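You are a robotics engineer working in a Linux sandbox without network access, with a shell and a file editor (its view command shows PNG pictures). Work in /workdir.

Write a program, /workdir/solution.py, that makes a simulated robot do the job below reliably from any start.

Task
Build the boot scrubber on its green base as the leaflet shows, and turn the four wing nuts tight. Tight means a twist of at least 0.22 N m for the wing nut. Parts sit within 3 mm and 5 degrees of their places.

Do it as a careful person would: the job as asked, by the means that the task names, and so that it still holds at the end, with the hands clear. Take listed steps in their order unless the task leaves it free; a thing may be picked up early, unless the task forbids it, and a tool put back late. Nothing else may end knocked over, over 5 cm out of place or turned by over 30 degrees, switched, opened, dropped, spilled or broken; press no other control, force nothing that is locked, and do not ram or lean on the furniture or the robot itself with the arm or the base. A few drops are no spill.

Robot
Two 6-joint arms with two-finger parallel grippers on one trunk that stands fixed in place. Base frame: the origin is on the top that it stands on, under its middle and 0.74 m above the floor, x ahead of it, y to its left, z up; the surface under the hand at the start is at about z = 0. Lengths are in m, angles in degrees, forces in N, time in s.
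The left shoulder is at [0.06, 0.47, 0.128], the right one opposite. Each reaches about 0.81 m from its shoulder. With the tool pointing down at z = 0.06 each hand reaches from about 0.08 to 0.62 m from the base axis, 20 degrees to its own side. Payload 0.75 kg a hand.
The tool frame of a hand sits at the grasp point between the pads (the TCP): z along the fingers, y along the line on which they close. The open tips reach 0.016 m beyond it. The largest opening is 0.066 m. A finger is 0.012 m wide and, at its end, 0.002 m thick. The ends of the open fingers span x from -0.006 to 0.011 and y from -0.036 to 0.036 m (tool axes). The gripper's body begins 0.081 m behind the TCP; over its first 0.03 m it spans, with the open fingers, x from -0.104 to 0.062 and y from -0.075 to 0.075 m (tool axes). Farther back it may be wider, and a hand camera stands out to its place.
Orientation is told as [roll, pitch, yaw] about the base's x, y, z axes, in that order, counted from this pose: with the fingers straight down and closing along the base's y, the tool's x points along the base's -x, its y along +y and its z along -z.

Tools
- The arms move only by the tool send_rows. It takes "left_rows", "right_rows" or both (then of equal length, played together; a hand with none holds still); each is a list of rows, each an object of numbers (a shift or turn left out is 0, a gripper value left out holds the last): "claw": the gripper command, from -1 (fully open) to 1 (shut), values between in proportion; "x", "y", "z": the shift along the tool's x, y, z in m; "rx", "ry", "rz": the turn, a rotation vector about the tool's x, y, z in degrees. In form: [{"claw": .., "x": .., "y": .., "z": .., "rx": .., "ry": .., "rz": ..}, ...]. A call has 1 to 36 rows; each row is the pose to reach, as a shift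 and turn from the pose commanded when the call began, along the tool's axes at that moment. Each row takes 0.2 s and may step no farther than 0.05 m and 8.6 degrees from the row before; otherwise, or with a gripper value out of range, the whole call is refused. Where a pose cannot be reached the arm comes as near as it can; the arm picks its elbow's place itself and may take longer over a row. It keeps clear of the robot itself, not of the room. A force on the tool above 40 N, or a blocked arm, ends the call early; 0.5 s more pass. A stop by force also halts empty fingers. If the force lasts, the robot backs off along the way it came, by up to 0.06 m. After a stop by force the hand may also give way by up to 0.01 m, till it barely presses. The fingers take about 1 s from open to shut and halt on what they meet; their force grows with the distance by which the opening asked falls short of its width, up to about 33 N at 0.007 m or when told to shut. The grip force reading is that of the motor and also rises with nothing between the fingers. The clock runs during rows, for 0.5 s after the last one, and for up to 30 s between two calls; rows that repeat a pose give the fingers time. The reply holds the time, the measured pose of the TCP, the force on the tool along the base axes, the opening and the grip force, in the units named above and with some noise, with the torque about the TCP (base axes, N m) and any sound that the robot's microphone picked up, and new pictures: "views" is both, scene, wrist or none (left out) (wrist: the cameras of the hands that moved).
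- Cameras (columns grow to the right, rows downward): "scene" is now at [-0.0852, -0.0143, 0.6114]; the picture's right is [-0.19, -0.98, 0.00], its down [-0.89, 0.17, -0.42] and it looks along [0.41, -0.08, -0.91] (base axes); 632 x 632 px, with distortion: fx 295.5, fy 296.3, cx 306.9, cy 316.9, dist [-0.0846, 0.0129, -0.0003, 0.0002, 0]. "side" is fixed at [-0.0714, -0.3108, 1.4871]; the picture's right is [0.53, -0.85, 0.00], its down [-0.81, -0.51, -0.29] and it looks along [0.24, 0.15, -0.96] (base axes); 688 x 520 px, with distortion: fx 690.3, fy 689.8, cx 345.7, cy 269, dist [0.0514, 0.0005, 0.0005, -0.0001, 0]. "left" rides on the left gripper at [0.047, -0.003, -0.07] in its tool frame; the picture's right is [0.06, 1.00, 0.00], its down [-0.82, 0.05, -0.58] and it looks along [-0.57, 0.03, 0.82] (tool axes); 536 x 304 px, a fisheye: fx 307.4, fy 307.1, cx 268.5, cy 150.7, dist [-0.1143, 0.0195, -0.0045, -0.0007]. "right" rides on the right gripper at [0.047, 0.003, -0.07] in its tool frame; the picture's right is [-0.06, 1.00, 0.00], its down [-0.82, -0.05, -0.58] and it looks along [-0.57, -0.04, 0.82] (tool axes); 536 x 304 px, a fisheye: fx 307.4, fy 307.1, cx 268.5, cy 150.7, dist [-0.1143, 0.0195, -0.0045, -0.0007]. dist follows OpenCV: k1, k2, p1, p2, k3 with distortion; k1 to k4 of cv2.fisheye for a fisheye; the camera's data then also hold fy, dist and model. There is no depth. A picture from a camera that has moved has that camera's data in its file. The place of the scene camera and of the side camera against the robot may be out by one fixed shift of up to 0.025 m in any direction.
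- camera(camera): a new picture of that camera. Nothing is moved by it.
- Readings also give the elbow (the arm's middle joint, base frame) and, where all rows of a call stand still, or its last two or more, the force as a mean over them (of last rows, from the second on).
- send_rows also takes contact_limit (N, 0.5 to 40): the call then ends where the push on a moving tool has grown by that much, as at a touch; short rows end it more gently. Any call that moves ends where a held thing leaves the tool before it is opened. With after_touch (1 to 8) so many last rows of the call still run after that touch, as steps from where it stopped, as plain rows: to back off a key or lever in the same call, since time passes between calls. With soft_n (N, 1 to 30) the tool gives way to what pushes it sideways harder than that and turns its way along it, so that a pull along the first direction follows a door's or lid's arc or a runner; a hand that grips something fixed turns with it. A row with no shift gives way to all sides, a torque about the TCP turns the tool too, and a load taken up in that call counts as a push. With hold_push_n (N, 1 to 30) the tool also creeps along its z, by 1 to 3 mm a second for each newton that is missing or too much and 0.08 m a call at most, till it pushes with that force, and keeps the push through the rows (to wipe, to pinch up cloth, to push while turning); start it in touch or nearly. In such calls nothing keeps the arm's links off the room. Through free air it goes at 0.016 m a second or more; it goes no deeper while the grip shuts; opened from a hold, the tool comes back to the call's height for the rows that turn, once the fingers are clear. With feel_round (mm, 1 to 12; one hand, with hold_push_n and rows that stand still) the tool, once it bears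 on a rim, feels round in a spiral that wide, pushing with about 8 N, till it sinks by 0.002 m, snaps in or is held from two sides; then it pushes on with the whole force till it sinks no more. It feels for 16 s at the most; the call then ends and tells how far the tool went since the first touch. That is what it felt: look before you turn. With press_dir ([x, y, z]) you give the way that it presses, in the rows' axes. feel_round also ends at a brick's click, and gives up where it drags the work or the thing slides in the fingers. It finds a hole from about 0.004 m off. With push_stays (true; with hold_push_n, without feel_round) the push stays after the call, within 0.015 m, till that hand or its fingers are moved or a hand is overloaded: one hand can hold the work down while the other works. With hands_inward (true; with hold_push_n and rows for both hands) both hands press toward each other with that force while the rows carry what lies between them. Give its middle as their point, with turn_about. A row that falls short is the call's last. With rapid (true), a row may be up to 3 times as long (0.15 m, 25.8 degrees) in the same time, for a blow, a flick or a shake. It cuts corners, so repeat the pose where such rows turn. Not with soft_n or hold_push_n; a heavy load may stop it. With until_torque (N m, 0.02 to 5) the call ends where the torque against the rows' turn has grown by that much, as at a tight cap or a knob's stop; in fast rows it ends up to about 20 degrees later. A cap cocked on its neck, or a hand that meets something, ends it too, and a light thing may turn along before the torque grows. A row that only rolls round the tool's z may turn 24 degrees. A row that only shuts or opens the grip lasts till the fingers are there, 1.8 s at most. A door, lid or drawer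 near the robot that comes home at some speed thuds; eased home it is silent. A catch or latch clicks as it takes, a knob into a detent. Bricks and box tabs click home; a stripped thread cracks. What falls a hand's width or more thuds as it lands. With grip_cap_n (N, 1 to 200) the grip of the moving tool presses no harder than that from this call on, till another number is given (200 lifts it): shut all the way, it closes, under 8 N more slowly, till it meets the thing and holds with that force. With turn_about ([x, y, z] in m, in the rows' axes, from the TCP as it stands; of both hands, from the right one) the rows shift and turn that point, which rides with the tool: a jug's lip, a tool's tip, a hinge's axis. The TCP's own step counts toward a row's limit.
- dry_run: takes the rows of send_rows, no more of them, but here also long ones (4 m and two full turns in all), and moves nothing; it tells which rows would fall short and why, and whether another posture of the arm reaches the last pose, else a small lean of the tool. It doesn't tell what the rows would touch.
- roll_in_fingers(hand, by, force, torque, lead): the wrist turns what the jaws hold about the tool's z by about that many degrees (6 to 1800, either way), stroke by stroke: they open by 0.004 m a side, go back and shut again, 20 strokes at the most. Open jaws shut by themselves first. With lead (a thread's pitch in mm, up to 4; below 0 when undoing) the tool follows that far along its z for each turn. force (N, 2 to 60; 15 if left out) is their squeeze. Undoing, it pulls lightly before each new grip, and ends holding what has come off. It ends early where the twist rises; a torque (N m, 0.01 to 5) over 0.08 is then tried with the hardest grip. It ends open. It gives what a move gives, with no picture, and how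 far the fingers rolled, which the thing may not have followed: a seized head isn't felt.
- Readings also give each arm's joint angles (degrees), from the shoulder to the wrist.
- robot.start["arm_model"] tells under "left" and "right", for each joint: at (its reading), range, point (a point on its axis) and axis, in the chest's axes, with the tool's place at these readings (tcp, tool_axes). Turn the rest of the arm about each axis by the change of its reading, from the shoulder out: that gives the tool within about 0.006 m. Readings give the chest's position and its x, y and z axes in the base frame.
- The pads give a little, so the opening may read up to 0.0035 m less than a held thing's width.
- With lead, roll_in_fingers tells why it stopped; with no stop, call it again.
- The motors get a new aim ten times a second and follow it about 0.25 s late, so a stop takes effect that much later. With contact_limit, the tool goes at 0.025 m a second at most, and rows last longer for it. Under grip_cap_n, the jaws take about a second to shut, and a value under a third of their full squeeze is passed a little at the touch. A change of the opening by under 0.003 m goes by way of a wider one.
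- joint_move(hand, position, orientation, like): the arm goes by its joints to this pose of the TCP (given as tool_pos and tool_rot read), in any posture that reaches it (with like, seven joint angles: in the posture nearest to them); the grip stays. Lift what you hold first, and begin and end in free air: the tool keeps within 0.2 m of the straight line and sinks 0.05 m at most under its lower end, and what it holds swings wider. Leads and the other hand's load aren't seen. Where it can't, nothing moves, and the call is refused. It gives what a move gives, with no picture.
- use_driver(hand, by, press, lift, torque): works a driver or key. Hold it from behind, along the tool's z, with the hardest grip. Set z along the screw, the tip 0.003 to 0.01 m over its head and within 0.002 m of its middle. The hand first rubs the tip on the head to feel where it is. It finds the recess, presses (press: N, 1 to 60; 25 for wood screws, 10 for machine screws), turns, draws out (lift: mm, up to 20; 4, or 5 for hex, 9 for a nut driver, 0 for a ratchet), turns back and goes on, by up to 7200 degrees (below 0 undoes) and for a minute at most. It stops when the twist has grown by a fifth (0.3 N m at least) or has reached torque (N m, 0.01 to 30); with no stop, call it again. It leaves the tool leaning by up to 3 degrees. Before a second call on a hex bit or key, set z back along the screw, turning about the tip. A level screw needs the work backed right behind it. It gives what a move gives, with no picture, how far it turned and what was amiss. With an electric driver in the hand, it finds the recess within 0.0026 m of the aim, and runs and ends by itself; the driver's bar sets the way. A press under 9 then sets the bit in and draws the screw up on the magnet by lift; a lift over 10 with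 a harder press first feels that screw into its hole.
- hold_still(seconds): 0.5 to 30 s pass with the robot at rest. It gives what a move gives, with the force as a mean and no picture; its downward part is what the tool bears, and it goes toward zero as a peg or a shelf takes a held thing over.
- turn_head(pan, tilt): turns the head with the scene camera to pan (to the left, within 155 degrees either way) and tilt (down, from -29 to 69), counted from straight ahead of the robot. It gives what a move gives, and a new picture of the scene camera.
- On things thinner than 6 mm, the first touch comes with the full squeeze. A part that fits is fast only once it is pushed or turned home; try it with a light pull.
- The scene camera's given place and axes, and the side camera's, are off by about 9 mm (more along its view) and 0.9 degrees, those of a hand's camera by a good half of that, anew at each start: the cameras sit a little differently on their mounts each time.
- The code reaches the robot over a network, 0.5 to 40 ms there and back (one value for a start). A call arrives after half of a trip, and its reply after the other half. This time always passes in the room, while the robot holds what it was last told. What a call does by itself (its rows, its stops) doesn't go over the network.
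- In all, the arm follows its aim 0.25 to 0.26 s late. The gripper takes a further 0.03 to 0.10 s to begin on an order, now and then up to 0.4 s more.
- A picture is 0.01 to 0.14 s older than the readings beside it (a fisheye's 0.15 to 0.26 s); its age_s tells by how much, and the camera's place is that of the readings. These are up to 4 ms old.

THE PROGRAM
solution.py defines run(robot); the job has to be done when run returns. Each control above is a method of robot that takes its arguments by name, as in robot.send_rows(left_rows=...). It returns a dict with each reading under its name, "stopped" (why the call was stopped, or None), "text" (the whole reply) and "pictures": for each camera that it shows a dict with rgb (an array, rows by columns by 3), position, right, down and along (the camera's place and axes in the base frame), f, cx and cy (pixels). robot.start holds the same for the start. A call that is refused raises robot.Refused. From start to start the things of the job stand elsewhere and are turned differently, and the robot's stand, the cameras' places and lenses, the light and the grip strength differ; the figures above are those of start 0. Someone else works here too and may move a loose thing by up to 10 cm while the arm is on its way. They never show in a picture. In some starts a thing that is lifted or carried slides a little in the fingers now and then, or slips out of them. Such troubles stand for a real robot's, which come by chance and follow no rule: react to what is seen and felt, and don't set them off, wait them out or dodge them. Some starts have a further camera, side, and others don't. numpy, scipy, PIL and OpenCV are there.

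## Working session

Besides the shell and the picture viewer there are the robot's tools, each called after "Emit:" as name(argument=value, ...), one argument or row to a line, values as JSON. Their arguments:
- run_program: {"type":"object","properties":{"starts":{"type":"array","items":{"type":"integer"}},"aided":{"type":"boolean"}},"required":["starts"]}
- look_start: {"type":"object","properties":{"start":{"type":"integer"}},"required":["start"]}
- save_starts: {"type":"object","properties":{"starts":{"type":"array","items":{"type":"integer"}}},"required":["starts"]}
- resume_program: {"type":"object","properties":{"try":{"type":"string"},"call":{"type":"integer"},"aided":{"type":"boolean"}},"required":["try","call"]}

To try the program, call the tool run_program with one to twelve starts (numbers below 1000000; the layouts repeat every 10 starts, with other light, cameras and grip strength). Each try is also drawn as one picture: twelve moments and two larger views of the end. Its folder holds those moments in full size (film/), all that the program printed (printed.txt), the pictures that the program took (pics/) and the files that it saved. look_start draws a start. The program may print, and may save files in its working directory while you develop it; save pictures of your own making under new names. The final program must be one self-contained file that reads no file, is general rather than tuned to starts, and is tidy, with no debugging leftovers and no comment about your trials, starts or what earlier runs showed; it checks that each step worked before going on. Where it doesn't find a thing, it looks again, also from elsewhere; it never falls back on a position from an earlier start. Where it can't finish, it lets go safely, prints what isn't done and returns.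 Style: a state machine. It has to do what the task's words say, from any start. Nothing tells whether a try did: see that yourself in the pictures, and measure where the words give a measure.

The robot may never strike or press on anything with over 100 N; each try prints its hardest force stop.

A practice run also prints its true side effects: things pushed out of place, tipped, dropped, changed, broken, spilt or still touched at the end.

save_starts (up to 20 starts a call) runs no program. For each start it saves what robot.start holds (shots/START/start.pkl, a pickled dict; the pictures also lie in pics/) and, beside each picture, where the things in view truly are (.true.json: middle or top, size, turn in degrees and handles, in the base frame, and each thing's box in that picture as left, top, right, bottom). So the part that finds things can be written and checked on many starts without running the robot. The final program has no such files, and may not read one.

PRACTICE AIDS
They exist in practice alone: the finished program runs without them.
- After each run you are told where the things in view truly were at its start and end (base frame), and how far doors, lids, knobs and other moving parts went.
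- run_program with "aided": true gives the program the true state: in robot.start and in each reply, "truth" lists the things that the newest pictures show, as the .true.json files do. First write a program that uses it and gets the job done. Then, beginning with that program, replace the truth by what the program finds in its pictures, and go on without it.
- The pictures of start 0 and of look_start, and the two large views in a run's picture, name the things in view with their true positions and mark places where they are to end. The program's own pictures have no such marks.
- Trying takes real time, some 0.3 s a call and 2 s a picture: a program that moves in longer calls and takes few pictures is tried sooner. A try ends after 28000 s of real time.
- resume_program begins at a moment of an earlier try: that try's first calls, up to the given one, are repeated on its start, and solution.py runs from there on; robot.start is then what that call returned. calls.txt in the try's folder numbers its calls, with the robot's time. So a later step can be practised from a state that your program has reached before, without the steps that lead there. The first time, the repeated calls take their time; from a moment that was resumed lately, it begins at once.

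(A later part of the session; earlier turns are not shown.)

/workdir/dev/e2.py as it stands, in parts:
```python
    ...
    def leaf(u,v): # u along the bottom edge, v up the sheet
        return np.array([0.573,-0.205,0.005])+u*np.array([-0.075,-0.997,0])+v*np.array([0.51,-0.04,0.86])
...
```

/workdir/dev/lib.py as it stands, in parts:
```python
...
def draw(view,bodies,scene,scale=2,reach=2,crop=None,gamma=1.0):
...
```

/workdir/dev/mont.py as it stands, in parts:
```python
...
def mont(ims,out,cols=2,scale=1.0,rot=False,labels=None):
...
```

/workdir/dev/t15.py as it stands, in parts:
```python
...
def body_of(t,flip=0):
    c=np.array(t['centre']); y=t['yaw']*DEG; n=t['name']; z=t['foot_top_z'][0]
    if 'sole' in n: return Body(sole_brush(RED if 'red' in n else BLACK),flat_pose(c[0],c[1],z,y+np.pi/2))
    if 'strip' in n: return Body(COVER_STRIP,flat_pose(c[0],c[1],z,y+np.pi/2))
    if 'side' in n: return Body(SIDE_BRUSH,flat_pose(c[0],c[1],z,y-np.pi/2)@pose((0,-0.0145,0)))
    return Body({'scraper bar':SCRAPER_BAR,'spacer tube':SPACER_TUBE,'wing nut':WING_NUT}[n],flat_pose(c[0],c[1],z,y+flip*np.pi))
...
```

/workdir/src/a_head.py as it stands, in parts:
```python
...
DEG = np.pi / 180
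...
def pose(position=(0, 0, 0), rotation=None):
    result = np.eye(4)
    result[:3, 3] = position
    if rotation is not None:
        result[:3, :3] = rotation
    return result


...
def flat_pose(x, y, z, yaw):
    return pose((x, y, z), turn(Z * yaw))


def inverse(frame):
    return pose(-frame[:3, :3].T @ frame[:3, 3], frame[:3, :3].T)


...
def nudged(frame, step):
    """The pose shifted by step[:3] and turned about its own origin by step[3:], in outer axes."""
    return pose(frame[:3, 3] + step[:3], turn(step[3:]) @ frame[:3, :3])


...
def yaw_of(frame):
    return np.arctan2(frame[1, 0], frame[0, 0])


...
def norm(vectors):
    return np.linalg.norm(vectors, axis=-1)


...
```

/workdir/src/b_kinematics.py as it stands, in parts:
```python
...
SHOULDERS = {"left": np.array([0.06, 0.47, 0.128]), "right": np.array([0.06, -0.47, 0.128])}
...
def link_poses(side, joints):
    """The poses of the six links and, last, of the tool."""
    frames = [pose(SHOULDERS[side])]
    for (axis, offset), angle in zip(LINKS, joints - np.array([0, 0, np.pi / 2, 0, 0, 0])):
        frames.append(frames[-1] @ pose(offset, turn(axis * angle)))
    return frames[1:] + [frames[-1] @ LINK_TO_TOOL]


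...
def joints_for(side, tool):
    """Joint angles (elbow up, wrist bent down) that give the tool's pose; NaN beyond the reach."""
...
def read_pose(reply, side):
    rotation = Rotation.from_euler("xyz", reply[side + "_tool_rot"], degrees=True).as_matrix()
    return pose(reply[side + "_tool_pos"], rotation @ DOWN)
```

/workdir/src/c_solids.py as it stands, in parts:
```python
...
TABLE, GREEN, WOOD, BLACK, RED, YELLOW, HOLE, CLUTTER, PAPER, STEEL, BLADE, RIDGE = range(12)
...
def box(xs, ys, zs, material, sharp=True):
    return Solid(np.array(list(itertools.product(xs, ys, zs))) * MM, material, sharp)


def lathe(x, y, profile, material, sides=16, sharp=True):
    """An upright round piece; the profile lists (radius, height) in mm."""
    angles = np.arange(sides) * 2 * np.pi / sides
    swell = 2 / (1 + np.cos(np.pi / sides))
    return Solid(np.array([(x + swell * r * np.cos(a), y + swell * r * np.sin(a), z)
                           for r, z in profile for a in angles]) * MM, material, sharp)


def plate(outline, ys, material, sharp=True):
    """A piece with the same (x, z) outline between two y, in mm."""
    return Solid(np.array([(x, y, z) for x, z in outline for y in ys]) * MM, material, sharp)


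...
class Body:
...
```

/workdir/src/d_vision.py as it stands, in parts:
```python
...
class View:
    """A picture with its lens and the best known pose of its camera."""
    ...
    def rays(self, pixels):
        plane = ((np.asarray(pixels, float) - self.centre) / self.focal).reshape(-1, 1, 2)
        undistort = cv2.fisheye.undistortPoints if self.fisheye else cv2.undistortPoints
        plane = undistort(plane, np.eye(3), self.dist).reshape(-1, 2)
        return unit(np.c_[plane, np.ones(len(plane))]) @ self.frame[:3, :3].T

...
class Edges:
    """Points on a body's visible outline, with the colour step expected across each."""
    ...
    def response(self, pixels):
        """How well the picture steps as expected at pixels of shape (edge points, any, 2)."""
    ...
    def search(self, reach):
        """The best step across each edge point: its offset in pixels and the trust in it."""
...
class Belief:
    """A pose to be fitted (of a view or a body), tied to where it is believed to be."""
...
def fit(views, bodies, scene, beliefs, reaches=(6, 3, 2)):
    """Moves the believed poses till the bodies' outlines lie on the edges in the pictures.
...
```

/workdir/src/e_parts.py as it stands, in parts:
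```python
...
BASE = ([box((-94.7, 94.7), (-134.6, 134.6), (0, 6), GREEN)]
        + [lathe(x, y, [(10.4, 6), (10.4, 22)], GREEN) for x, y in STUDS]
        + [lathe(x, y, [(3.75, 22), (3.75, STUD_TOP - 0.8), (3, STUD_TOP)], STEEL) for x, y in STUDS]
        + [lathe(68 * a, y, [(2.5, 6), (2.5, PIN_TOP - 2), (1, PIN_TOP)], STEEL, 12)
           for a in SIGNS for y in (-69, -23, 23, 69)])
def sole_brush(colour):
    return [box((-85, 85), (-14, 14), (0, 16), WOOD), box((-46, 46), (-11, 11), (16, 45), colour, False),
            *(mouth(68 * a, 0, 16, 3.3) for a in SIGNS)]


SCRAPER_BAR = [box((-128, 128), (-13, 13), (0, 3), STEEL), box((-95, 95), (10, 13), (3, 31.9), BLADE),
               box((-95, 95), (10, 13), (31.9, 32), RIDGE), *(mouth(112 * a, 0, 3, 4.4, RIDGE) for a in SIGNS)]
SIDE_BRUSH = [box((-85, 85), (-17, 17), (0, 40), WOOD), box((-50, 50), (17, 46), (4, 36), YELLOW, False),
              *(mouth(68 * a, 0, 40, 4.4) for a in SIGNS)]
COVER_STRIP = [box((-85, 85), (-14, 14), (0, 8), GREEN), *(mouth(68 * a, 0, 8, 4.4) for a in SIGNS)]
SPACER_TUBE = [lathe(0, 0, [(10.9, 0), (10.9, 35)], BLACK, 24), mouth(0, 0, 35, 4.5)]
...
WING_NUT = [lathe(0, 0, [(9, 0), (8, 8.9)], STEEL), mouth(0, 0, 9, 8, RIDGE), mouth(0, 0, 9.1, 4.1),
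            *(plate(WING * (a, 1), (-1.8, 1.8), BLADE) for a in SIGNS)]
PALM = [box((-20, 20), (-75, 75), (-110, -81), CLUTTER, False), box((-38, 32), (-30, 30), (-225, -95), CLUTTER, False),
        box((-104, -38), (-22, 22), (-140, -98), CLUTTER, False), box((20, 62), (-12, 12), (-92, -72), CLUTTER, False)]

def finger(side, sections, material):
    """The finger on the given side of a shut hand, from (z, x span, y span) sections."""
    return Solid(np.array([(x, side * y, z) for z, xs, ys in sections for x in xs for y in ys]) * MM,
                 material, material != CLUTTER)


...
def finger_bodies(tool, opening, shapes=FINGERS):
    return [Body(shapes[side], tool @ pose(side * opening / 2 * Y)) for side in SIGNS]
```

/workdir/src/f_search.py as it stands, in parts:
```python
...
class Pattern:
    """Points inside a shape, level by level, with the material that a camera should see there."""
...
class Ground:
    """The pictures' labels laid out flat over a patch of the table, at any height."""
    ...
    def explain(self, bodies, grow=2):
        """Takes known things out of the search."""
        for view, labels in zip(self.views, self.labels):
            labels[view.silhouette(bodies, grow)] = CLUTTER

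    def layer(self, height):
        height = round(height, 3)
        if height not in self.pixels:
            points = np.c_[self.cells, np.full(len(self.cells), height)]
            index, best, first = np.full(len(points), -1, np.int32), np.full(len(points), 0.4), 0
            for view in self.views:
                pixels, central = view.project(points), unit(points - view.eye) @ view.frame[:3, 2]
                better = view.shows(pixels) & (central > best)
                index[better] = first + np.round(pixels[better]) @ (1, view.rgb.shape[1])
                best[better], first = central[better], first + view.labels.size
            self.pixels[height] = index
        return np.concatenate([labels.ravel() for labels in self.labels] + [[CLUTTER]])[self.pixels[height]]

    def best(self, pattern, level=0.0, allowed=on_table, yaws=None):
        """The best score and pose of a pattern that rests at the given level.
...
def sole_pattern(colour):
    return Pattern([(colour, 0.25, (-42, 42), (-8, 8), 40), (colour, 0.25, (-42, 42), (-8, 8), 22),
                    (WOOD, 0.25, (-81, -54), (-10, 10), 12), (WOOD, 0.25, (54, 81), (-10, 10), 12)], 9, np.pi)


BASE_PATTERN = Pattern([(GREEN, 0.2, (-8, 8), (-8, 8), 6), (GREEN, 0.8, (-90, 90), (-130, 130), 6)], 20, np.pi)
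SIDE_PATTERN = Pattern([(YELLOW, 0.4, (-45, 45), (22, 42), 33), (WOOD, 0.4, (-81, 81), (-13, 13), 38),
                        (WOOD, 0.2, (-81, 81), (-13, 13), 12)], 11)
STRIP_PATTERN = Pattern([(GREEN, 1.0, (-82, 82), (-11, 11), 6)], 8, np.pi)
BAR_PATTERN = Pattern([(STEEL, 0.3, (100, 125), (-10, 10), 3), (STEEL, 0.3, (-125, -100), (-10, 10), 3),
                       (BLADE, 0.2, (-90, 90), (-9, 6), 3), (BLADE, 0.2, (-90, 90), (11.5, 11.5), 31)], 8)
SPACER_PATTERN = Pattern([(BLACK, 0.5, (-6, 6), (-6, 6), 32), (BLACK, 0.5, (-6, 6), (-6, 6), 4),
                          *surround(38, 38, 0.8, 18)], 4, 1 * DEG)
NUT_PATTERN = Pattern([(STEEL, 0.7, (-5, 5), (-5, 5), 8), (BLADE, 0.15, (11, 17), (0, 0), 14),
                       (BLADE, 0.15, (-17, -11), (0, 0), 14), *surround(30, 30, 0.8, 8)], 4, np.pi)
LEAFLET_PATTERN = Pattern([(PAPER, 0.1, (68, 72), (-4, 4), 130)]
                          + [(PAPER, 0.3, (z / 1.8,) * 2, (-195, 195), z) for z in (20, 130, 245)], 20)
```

```bash
cd /workdir; python3 - <<'E'
s=open('src/f_search.py').read()
s=s.replace('''LEAFLET_PATTERN = Pattern([(PAPER, 0.1, (68, 72), (-4, 4), 130)]
                          + [(PAPER, 0.3, (z / 1.8,) * 2, (-195, 195), z) for z in (20, 130, 245)], 20)''','''LEAFLET_PATTERN = Pattern([(PAPER, 0.1, (6, 10), (-4, 4), 12)]
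                          + [(PAPER, 0.3, (0.6 * z,) * 2, (-205, 205), z) for z in (12, 130, 250)], 20)''')
open('src/f_search.py','w').write(s)
s=open('src/e_parts.py').read()
s=s.replace("PALM = [","LEAFLET = [plate([(0, 0), (157, 260), (165, 255), (10, 0)], (-217, 217), PAPER)]\nPALM = [")
open('src/e_parts.py','w').write(s)
E
cd dev; cat > t19.py <<'E'
from t15 import *
K=[('side',SIDE_BRUSH,SIDE_PATTERN,2,0),('red',sole_brush(RED),sole_pattern(RED),2,0),('black',sole_brush(BLACK),sole_pattern(BLACK),2,0),
   ('strip',COVER_STRIP,STRIP_PATTERN,2,0.014),('bar',SCRAPER_BAR,BAR_PATTERN,2,0),('spacer',SPACER_TUBE,SPACER_PATTERN,4,0),('nut',WING_NUT,NUT_PATTERN,4,0)]
ims=[]
for f in sorted(glob.glob('../runs/00[56]_start2*/log.pkl')):
    L=pickle.load(open(f,'rb')); truth=L[0][2]['truth']; t0=time.time()
    V=[View(l[2]['pictures']['scene']) for l in L if l[0]=='scene']
    sc,F=Ground(V[1:2]).best(BASE_PATTERN)
    base=Body(BASE,F); s=fit(V[1:2],[base],[base],[Belief(base,0.02,2*DEG,5*DEG)],(8,5,3,2))
    # stand-in for the arms' calibration: true base from the truth-fitted camera
    bodies=[body_of(t,1) for t in truth]; v=View([l[2] for l in L if l[0]=='scene'][1]['pictures']['scene']); c=0
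    for b in bodies:
        e=Edges(v,b,bodies)
        if len(e.points):
            st=np.arange(-20,21,1.); sh=np.array(list(itertools.product(st,st))); c=c+e.weight@np.minimum(e.response(e.pixels[:,None]+sh),20)
    a,b=v.rays([v.centre,v.centre+sh[c.argmax()]]); v.frame=nudged(v.frame,np.r_[0,0,0,np.cross(b,a)])
    fit([v],bodies,bodies,[Belief(v,0.02,2*DEG)],(6,4,3,2))
    T=v.frame@inverse(v.given)@base.frame; true=flat_pose(*T[:2,3],0,yaw_of(T)); t0=time.time()
    V[1].frame=true@inverse(base.frame)@V[1].given; base.frame=true
    mountrot=inverse(V[1].given)@V[1].frame; shift=V[1].eye-V[1].given[:3,3]
    for w in V:
        w.frame=pose(w.given[:3,3]+shift,w.given[:3,:3]@mountrot[:3,:3]); fit([w],[base],[base],[Belief(w,0.006,0.5*DEG)],(4,3,2))
    G=Ground(V); G.explain([base])
    ls,LF=G.best(LEAFLET_PATTERN,yaws=np.arange(-40,41,2)*DEG); leaf=Body(LEAFLET,LF); sup=fit(V[1:],[leaf],[leaf],[Belief(leaf,(0.02,0.02,1e-4),1*DEG,5*DEG)],(8,5,3))
    G.explain([leaf]); found=[]
    print(f[-10:-8],'base %.2f'%sc,true[:2,3],'%.1f'%(yaw_of(true)/DEG),'leaf %.2f'%ls,leaf.frame[:2,3],'%.1f'%(yaw_of(leaf.frame)/DEG),np.array(list(sup.values())).round().ravel())
    out=''
    for name,solids,pat,n,z in K:
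        out+=' | '+name
        for i in range(n+1):
            sc,F=G.best(pat,z)
            if F is None: out+=' -'; continue
            b=Body(solids,F); d=min([norm(bb.frame[:2,3]-F[:2,3]) for bb,t in zip(bodies,truth) if name in t['name']],default=1)
            out+=' %.2f'%sc+('(%d)'%(d*1000) if i<n else '!')
            if i<n: G.explain([b]); found.append(b)
    print(out,'t %.1f'%(time.time()-t0))
    ims.append(draw(V[2],found+[leaf,base],found+[leaf,base],1,2,(0,40,560,420)))
mont(ims[:9],'../v/m.png',3,1.0)
E
python3 t19.py
```

```text
20 base 0.99 [ 0.316 -0.15 ] -0.1 leaf 0.96 [ 0.562 -0.422] 1.3 [101. 149.  67. 144.]
 | side 0.97(9) 0.93(8) -0.53! | red 0.96(2) 0.93(2) - | black 0.87(2) 0.85(7) 0.51! | strip 1.00(1171) 0.95(1250) 0.85! | bar 1.00(567) 0.97(488) 0.97! | spacer 0.81(2) 0.65(682) 0.64(514) 0.77(495) 0.62! | nut 0.93(539) 0.96(550) 0.92(588) 0.86(389) 0.84! t 0.8
21 base 0.95 [0.265 0.1  ] 0.0 leaf 0.96 [ 0.515 -0.239] 2.0 [103. 152.  78. 152.]
 | side 1.00(7) 0.99(3) -0.32! | red 0.94(5) 0.93(4) - | black 0.90(3) 0.85(8) 0.50! | strip 0.92(4) 0.89(6) 0.60! | bar 1.00(995) 1.00(1229) 1.00! | spacer 0.62(359) 0.76(367) 0.60(185) 0.58(507) 0.69! | nut 1.00(142) 0.96(278) 0.87(356) 0.85(67) 0.80! t 0.7
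22 base 0.99 [ 0.316 -0.05 ] -0.0 leaf 0.90 [ 0.563 -0.358] 2.1 [100. 141.  84. 136.]
 | side 0.98(4) 0.94(3) - | red 0.94(2) 0.93(2) - | black 0.94(2) 0.87(0) 0.50! | strip 0.96(2) 0.93(0) 0.76! | bar 1.00(426) 1.00(454) 0.94! | spacer 0.62(488) 0.77(507) 0.62(342) 0.67(394) 0.64! | nut 0.99(666) 0.91(457) 0.85(256) 0.84(826) 0.86! t 0.7
23 base 0.98 [0.315 0.15 ] 0.2 leaf 0.97 [ 0.569 -0.205] -4.0 [ 82. 158.  74. 167.]
 | side 1.00(7) 0.97(9) - | red 1.00(7) 0.97(4) - | black 0.88(6) 0.89(3) 0.50! | strip 0.94(5) 0.93(8) 0.38! | bar 1.00(1103) 1.00(1056) 0.97! | spacer 0.67(435) 0.64(414) 0.60(543) 0.69(543) 0.62! | nut 0.96(450) 0.93(550) 0.91(654) 0.92(559) 0.87! t 0.7
24 base 0.91 [0.315 0.05 ] 0.1 leaf 0.96 [ 0.555 -0.237] 3.6 [ 90. 130.  83. 134.]
 | side 1.00(6) 0.97(7) -0.48! | red 0.96(2) 0.95(5) - | black 0.93(5) 0.92(3) 0.50! | strip 0.90(1) 0.88(4) 0.67! | bar 1.00(1069) 1.00(1036) 1.00! | spacer 0.64(458) 0.73(470) 0.60(438) 0.64(444) 0.65! | nut 0.92(379) 0.96(3) 0.91(197) 0.87(654) 0.87! t 0.7
25 base 0.98 [0.315 0.05 ] 0.1 leaf 0.96 [ 0.566 -0.235] 2.6 [123. 163. 132. 172.]
 | side 0.98(9) 0.94(2) -0.24! | red 0.92(1) 0.83(3) - | black 0.94(3) 0.80(4) 0.50! | strip 0.96(1) 0.96(1) 0.64! | bar 1.00(1152) 1.00(1223) 0.99! | spacer 0.64(500) 0.64(534) 0.65(449) 0.75(457) 0.62! | nut 0.87(330) 0.84(122) 0.78(145) 0.73(186) 0.76! t 0.7
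26 base 0.94 [0.315 0.15 ] 0.1 leaf 0.93 [ 0.568 -0.177] 1.2 [113. 169. 103. 176.]
 | side 1.00(3) 0.99(8) - | red 0.93(4) 0.78(7) - | black 0.93(5) 0.89(5) 0.50! | strip 0.92(1) 0.87(5) 0.56! | bar 1.00(960) 0.99(902) 0.98! | spacer 0.73(750) 0.65(685) 0.70(712) 0.64(711) 0.65! | nut 0.91(489) 0.89(498) 0.86(425) 0.84(288) 0.82! t 0.8
27 base 0.98 [0.316 0.1  ] 0.1 leaf 0.93 [ 0.556 -0.252] 4.9 [ 96. 162.  71. 169.]
 | side 1.00(10) 0.99(4) - | red 0.97(7) 0.95(10) - | black 0.97(8) 0.85(2) 0.50! | strip 0.95(6) 0.94(7) 0.71! | bar 1.00(1248) 1.00(1117) 0.90! | spacer 0.64(444) 0.72(453) 0.62(307) 0.62(340) 0.69! | nut 0.91(231) 0.93(170) 0.84(271) 0.83(485) 0.77! t 0.8
28 base 0.99 [ 0.315 -0.15 ] -0.0 leaf 0.97 [ 0.574 -0.463] 1.2 [ 58. 145.  45. 136.]
 | side 0.96(10) 0.95(8) - | red 0.95(9) 0.89(9) -0.12! | black 0.81(3) 0.88(6) 0.50! | strip 0.96(6) 0.96(1112) 0.93! | bar 1.00(551) 1.00(538) 1.00! | spacer 0.65(15) 0.67(902) 0.64(499) 0.73(517) 0.62! | nut 1.00(138) 0.91(160) 0.89(339) 0.93(79) 0.85! t 0.8
29 base 0.98 [0.315 0.05 ] 0.1 leaf 0.99 [ 0.527 -0.291] 4.7 [ 33. 124.  74. 127.]
 | side 0.99(9) 0.97(10) - | red 0.98(6) 0.93(4) - | black 0.90(6) 0.88(5) 0.50! | strip 0.95(7) 0.94(7) 0.33! | bar 1.00(1139) 1.00(1081) 0.99! | spacer 0.65(433) 0.76(434) 0.60(173) 0.65(221) 0.63! | nut 0.96(378) 0.98(166) 0.93(338) 0.85(3) 0.85! t 0.8
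```

```bash
cd /workdir; python3 - <<'E'
s=open('src/e_parts.py').read()
s=s.replace('''

def finger(side''','''ARM_FOOT = [lathe(0, 0, [(108, -128), (108, -120), (72, -50)], CLUTTER, 8, False),
            box((-200, -60), (-50, 50), (-128, -60), CLUTTER, False)]
ARM_LINKS = ([box((-32, 32), (-58, 58), (-55, 18), CLUTTER, False)],
             [box((-24, 24), (-42, 42), (-15, 318), CLUTTER, False), box((-24, 80), (-52, 52), (255, 322), CLUTTER, False)],
             [box((-20, 205), (-48, 48), (-22, 24), CLUTTER, False)],
             [box((-100, 18), (-36, 36), (-22, 24), CLUTTER, False)])
POLE = [lathe(0, 0, [(27, 0), (27, 600)], CLUTTER, 8, False), lathe(0, 0, [(50, 0), (50, 30)], CLUTTER, 8, False)]


def finger(side''')
s=s.rstrip()+'''


def arm_bodies(side, joints, opening):
    *links, tool = link_poses(side, joints)
    return [Body(ARM_FOOT, pose(SHOULDERS[side])), *map(Body, ARM_LINKS, links), Body(PALM, tool),
            *finger_bodies(tool, opening)]


'''
open('src/e_parts.py','w').write(s)
s=open('src/f_search.py').read()
s=s.replace('''    def layer(self''','''    def crop_to_table(self):
        """Takes the wall and the floor out of the search."""
        for view, labels in zip(self.views, self.labels):
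            _, patches, stats, _ = cv2.connectedComponentsWithStats(
                cv2.erode((labels == TABLE).astype(np.uint8), np.ones((3, 3), np.uint8)))
            pixels = np.argwhere((stats[:, cv2.CC_STAT_AREA] > 1500)[patches] & (patches > 0))[:, ::-1]
            inside = np.zeros_like(labels)
            if len(pixels):
                cv2.fillConvexPoly(inside, cv2.convexHull(pixels.astype(np.int32)), 1)
            labels[cv2.erode(inside, np.ones((5, 5), np.uint8)) == 0] = CLUTTER

    def layer(self''')
open('src/f_search.py','w').write(s)
s=open('dev/t19.py').read()
s=s.replace("G.explain([leaf]); found=[]","G.explain([leaf],4); G.crop_to_table(); r=[l[2] for l in L if l[0]=='scene'][0]; G.explain([Body(POLE,pose())]+[b for sd in SHOULDERS for b in arm_bodies(sd,joints_for(sd,read_pose(r,sd)),0.066)],4); found=[]")
s=s.replace("ims.append(draw(V[2],found+[leaf,base],found+[leaf,base],1,2,(0,40,560,420)))","ims+=[PAL[l][:500] for l in G.labels] if f[-9] in '038' else []").replace("'../v/m.png',3,1.0","'../v/m.png',3,0.75")
open('dev/t19.py','w').write(s)
E
cd dev; python3 t19.py | grep side
```

```text
 | side 0.97(9) 0.93(8) -0.53! | red 0.96(2) - - | black 0.88(2) 0.46(9) -0.05! | strip 0.60(6) 0.13(46) -0.05! | bar 0.70(0) 0.25(29) 0.13! | spacer 0.84(2) 0.62(6) 0.53(3) 0.03(163) -0.31! | nut 0.84(176) 0.78(4) 0.66(209) 0.54(282) 0.35! t 0.8
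 | side 0.99(3) 0.45(10) -0.32! | red 0.94(5) 0.85(4) - | black 0.93(2) 0.85(8) -0.38! | strip 0.92(4) 0.89(6) -0.25! | bar 0.63(7) 0.55(6) 0.00! | spacer 0.56(5) -0.47(87) -0.53(107) - - | nut 0.72(2) -0.08(52) -0.08(162) -0.16(18) - t 0.7
 | side 0.98(4) 0.94(3) - | red 0.94(2) 0.93(2) - | black 0.49(8) -0.18(678) -0.22! | strip 0.75(2) 0.64(0) -0.23! | bar 0.84(0) 0.37(0) 0.05! | spacer 0.47(4) 0.25(8) - - - | nut 0.86(86) 0.82(4) 0.81(4) - - t 0.7
 | side 0.53(17) - - | red 0.68(7) 0.40(12) - | black 0.95(2) 0.90(4) -0.44! | strip 0.94(5) 0.93(8) -0.01! | bar 0.65(3) 0.53(5) 0.09! | spacer 0.62(7) 0.44(11) - - - | nut 0.86(9) 0.85(157) - - - t 0.7
 | side 1.00(6) 0.95(7) -0.37! | red 0.96(2) 0.95(5) - | black 0.93(5) 0.92(3) -0.15! | strip 0.90(1) 0.88(4) -0.43! | bar 0.58(74) 0.46(68) 0.24! | spacer 0.44(5) 0.25(3) - - - | nut 0.93(197) 0.82(424) 0.80(138) 0.26(223) 0.20! t 0.7
 | side 0.98(9) 0.94(2) -0.24! | red 0.92(1) 0.83(3) - | black 0.94(3) 0.91(3) -0.01! | strip 0.96(1) 0.96(1) -0.10! | bar 0.79(2) 0.55(1) 0.23! | spacer -0.47(78) - - - - | nut 0.81(195) 0.81(247) 0.71(397) 0.69(299) 0.58! t 0.8
 | side 0.49(12) - - | red 0.93(4) 0.42(27) - | black 0.96(3) 0.93(4) -0.10! | strip 0.92(1) 0.87(5) 0.05! | bar 0.89(1) 0.63(1) 0.14! | spacer 0.72(2) 0.56(1) -0.50(99) -0.59(302) - | nut 0.80(3) 0.69(650) 0.67(778) 0.61(740) 0.57! t 0.8
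 | side 1.00(10) 0.61(12) - | red 0.97(7) 0.95(10) - | black 0.99(12) 0.90(7) -0.04! | strip 0.95(6) 0.94(7) -0.15! | bar 0.70(8) 0.14(38) 0.01! | spacer 0.50(7) 0.50(9) 0.22(1) -0.21(124) - | nut 0.39(190) 0.07(86) -0.35(24) - - t 0.7
 | side 0.96(10) 0.95(8) - | red 0.89(9) 0.87(15) 0.19! | black 0.89(8) 0.08(538) -0.05! | strip 0.83(8) 0.40(15) -0.13! | bar 0.30(2) 0.06(498) 0.05! | spacer 0.56(7) 0.51(9) 0.37(7) - - | nut 0.91(160) 0.84(150) 0.19(132) -0.08(224) -0.27! t 0.7
 | side 0.97(10) 0.88(14) - | red 0.98(6) 0.93(4) - | black 0.90(6) 0.88(5) -0.43! | strip 0.95(7) 0.94(7) -0.37! | bar 0.64(8) 0.26(5) -0.01! | spacer 0.25(6) - - - - | nut 0.77(577) -0.00(197) - - - t 0.7
```

View /workdir/v/m.png

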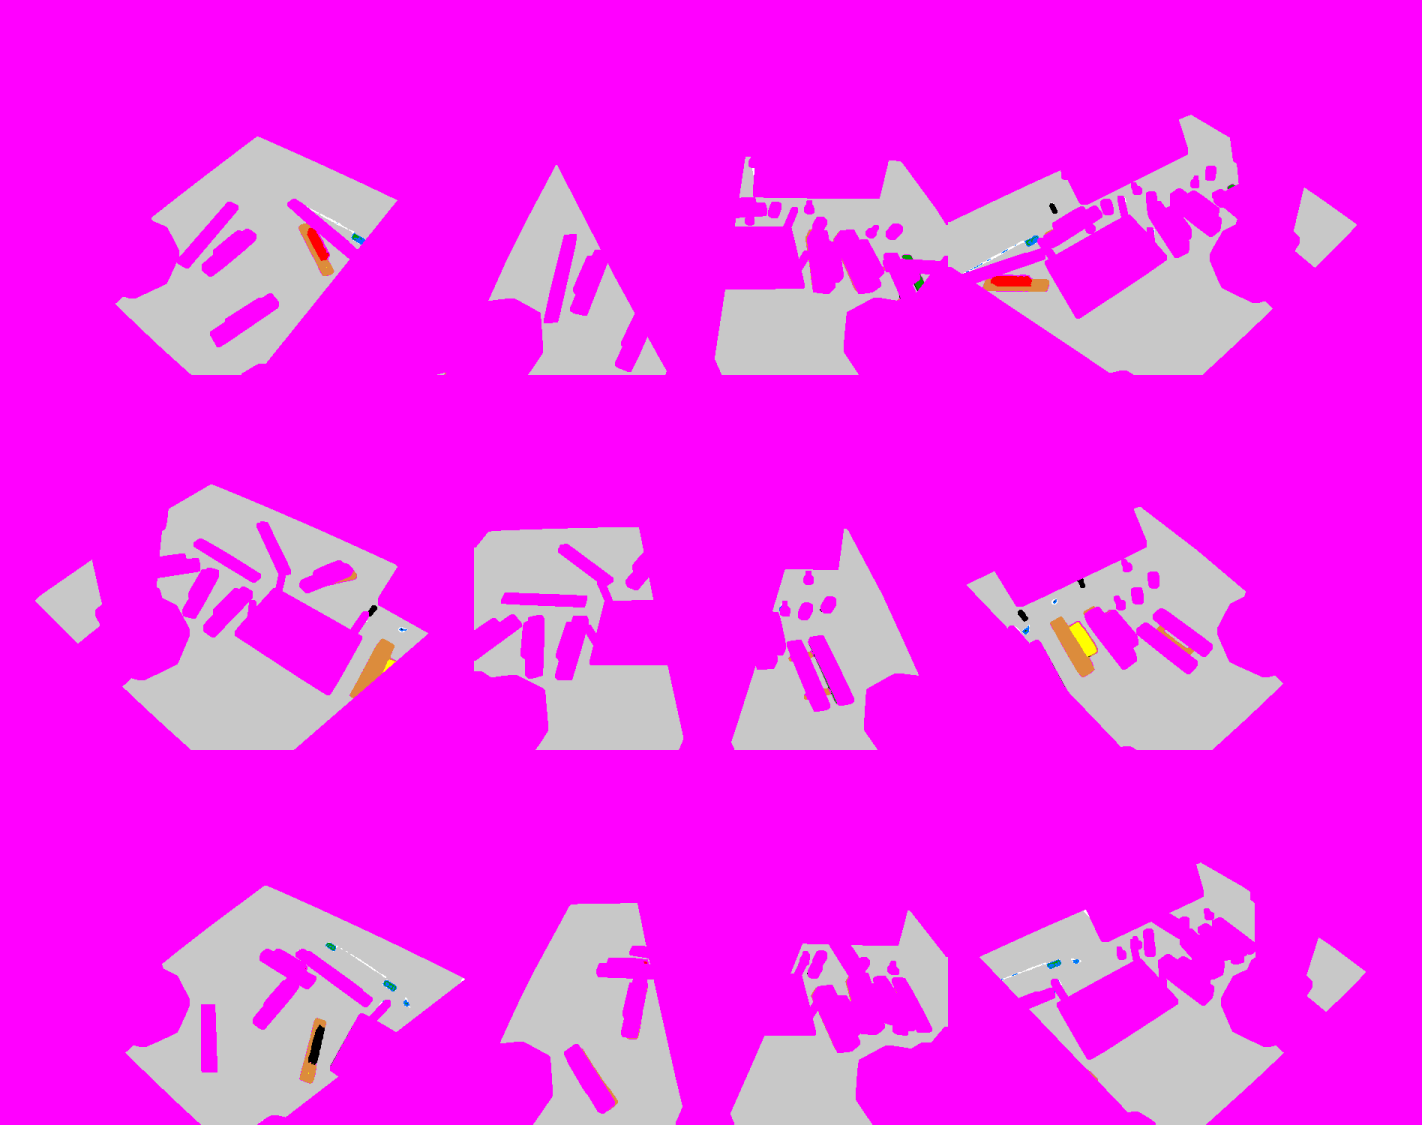

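```bash
cd /workdir; python3 - <<'E'
s=open('src/e_parts.py').read()
s=s.replace("lathe(0, 0, [(27, 0), (27, 600)], CLUTTER, 8, False)","plate([(-27, 0), (27, 0), (-90, 450), (-170, 450)], (-27, 27), CLUTTER, False)")
open('src/e_parts.py','w').write(s)
E
cd dev; python3 t19.py | grep side
```

```text
 | side 0.97(9) 0.93(8) -0.53! | red 0.96(2) 0.93(2) - | black 0.90(4) 0.89(3) -0.05! | strip 0.60(6) 0.13(46) -0.05! | bar 0.70(0) 0.56(3) 0.11! | spacer 0.84(2) 0.62(6) 0.53(3) 0.50(2) 0.03! | nut 0.84(176) 0.78(4) 0.66(209) 0.54(282) 0.35! t 0.9
 | side 1.00(7) 0.99(3) -0.32! | red 0.94(5) 0.85(4) - | black 0.93(2) 0.85(8) -0.26! | strip 0.92(4) 0.89(6) -0.25! | bar 0.63(7) 0.55(6) 0.00! | spacer 0.56(5) 0.56(3) 0.38(2) 0.25(0) -0.47! | nut 0.84(489) 0.77(6) 0.72(2) 0.69(277) -0.08! t 0.7
 | side 0.98(4) 0.94(3) - | red 0.94(2) 0.93(2) - | black 0.94(5) 0.88(1) -0.18! | strip 0.96(2) 0.93(0) -0.23! | bar 0.84(0) 0.74(0) 0.09! | spacer 0.47(4) 0.44(6) 0.25(8) 0.25(2) - | nut 0.86(86) 0.85(262) 0.82(4) 0.81(4) 0.43! t 0.8
 | side 1.00(7) 0.97(9) - | red 0.97(4) 0.68(7) - | black 0.95(2) 0.90(4) -0.08! | strip 0.94(5) 0.93(8) -0.01! | bar 0.65(3) 0.53(5) 0.09! | spacer 0.62(7) 0.56(6) 0.44(11) 0.38(3) - | nut 0.86(9) 0.85(157) 0.69(2) 0.52(109) - t 0.8
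 | side 1.00(6) 0.97(7) -0.44! | red 0.96(2) 0.95(5) - | black 0.93(5) 0.92(3) -0.15! | strip 0.90(1) 0.88(4) -0.15! | bar 0.83(3) 0.51(0) 0.14! | spacer 0.44(5) 0.31(4) 0.31(5) 0.25(3) - | nut 0.96(3) 0.85(1) 0.82(424) 0.81(206) 0.80! t 0.8
 | side 0.98(9) 0.94(2) -0.24! | red 0.92(1) 0.83(3) - | black 0.94(3) 0.91(3) -0.01! | strip 0.96(1) 0.96(1) -0.23! | bar 0.79(2) 0.55(1) 0.15! | spacer 0.62(2) 0.47(3) 0.47(1) 0.38(3) -0.47! | nut 0.81(195) 0.81(247) 0.72(2) 0.71(397) 0.69! t 0.9
 | side 1.00(3) 0.99(8) - | red 0.93(4) 0.42(27) - | black 0.96(3) 0.93(4) -0.08! | strip 0.92(1) 0.87(5) 0.05! | bar 0.89(1) 0.63(1) 0.14! | spacer 0.72(2) 0.56(1) 0.50(1) 0.50(1) -0.06! | nut 0.80(3) 0.73(196) 0.69(4) 0.69(650) 0.67! t 0.8
 | side 1.00(10) 0.99(4) - | red 0.97(7) 0.95(10) - | black 0.99(12) 0.90(7) -0.12! | strip 0.95(6) 0.94(7) -0.15! | bar 0.70(8) 0.14(38) 0.06! | spacer 0.66(2) 0.53(1) 0.50(7) 0.50(9) -0.21! | nut 0.80(2) 0.79(3) 0.73(141) 0.69(172) 0.39! t 0.8
 | side 0.96(10) 0.95(8) - | red 0.95(9) 0.89(9) -0.12! | black 0.89(8) 0.87(3) 0.08! | strip 0.96(6) 0.93(4) -0.39! | bar 0.71(3) 0.53(0) 0.19! | spacer 0.51(9) 0.44(10) 0.37(7) - - | nut 0.91(160) 0.89(12) 0.84(150) 0.81(2) 0.52! t 1.0
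 | side 0.99(9) 0.97(10) - | red 0.98(6) 0.93(4) - | black 0.90(6) 0.88(5) -0.37! | strip 0.95(7) 0.94(7) -0.37! | bar 0.64(8) 0.48(5) 0.09! | spacer 0.25(6) 0.20(3) 0.12(1) - - | nut 0.96(3) 0.85(3) 0.78(195) 0.77(577) 0.41! t 0.8
```

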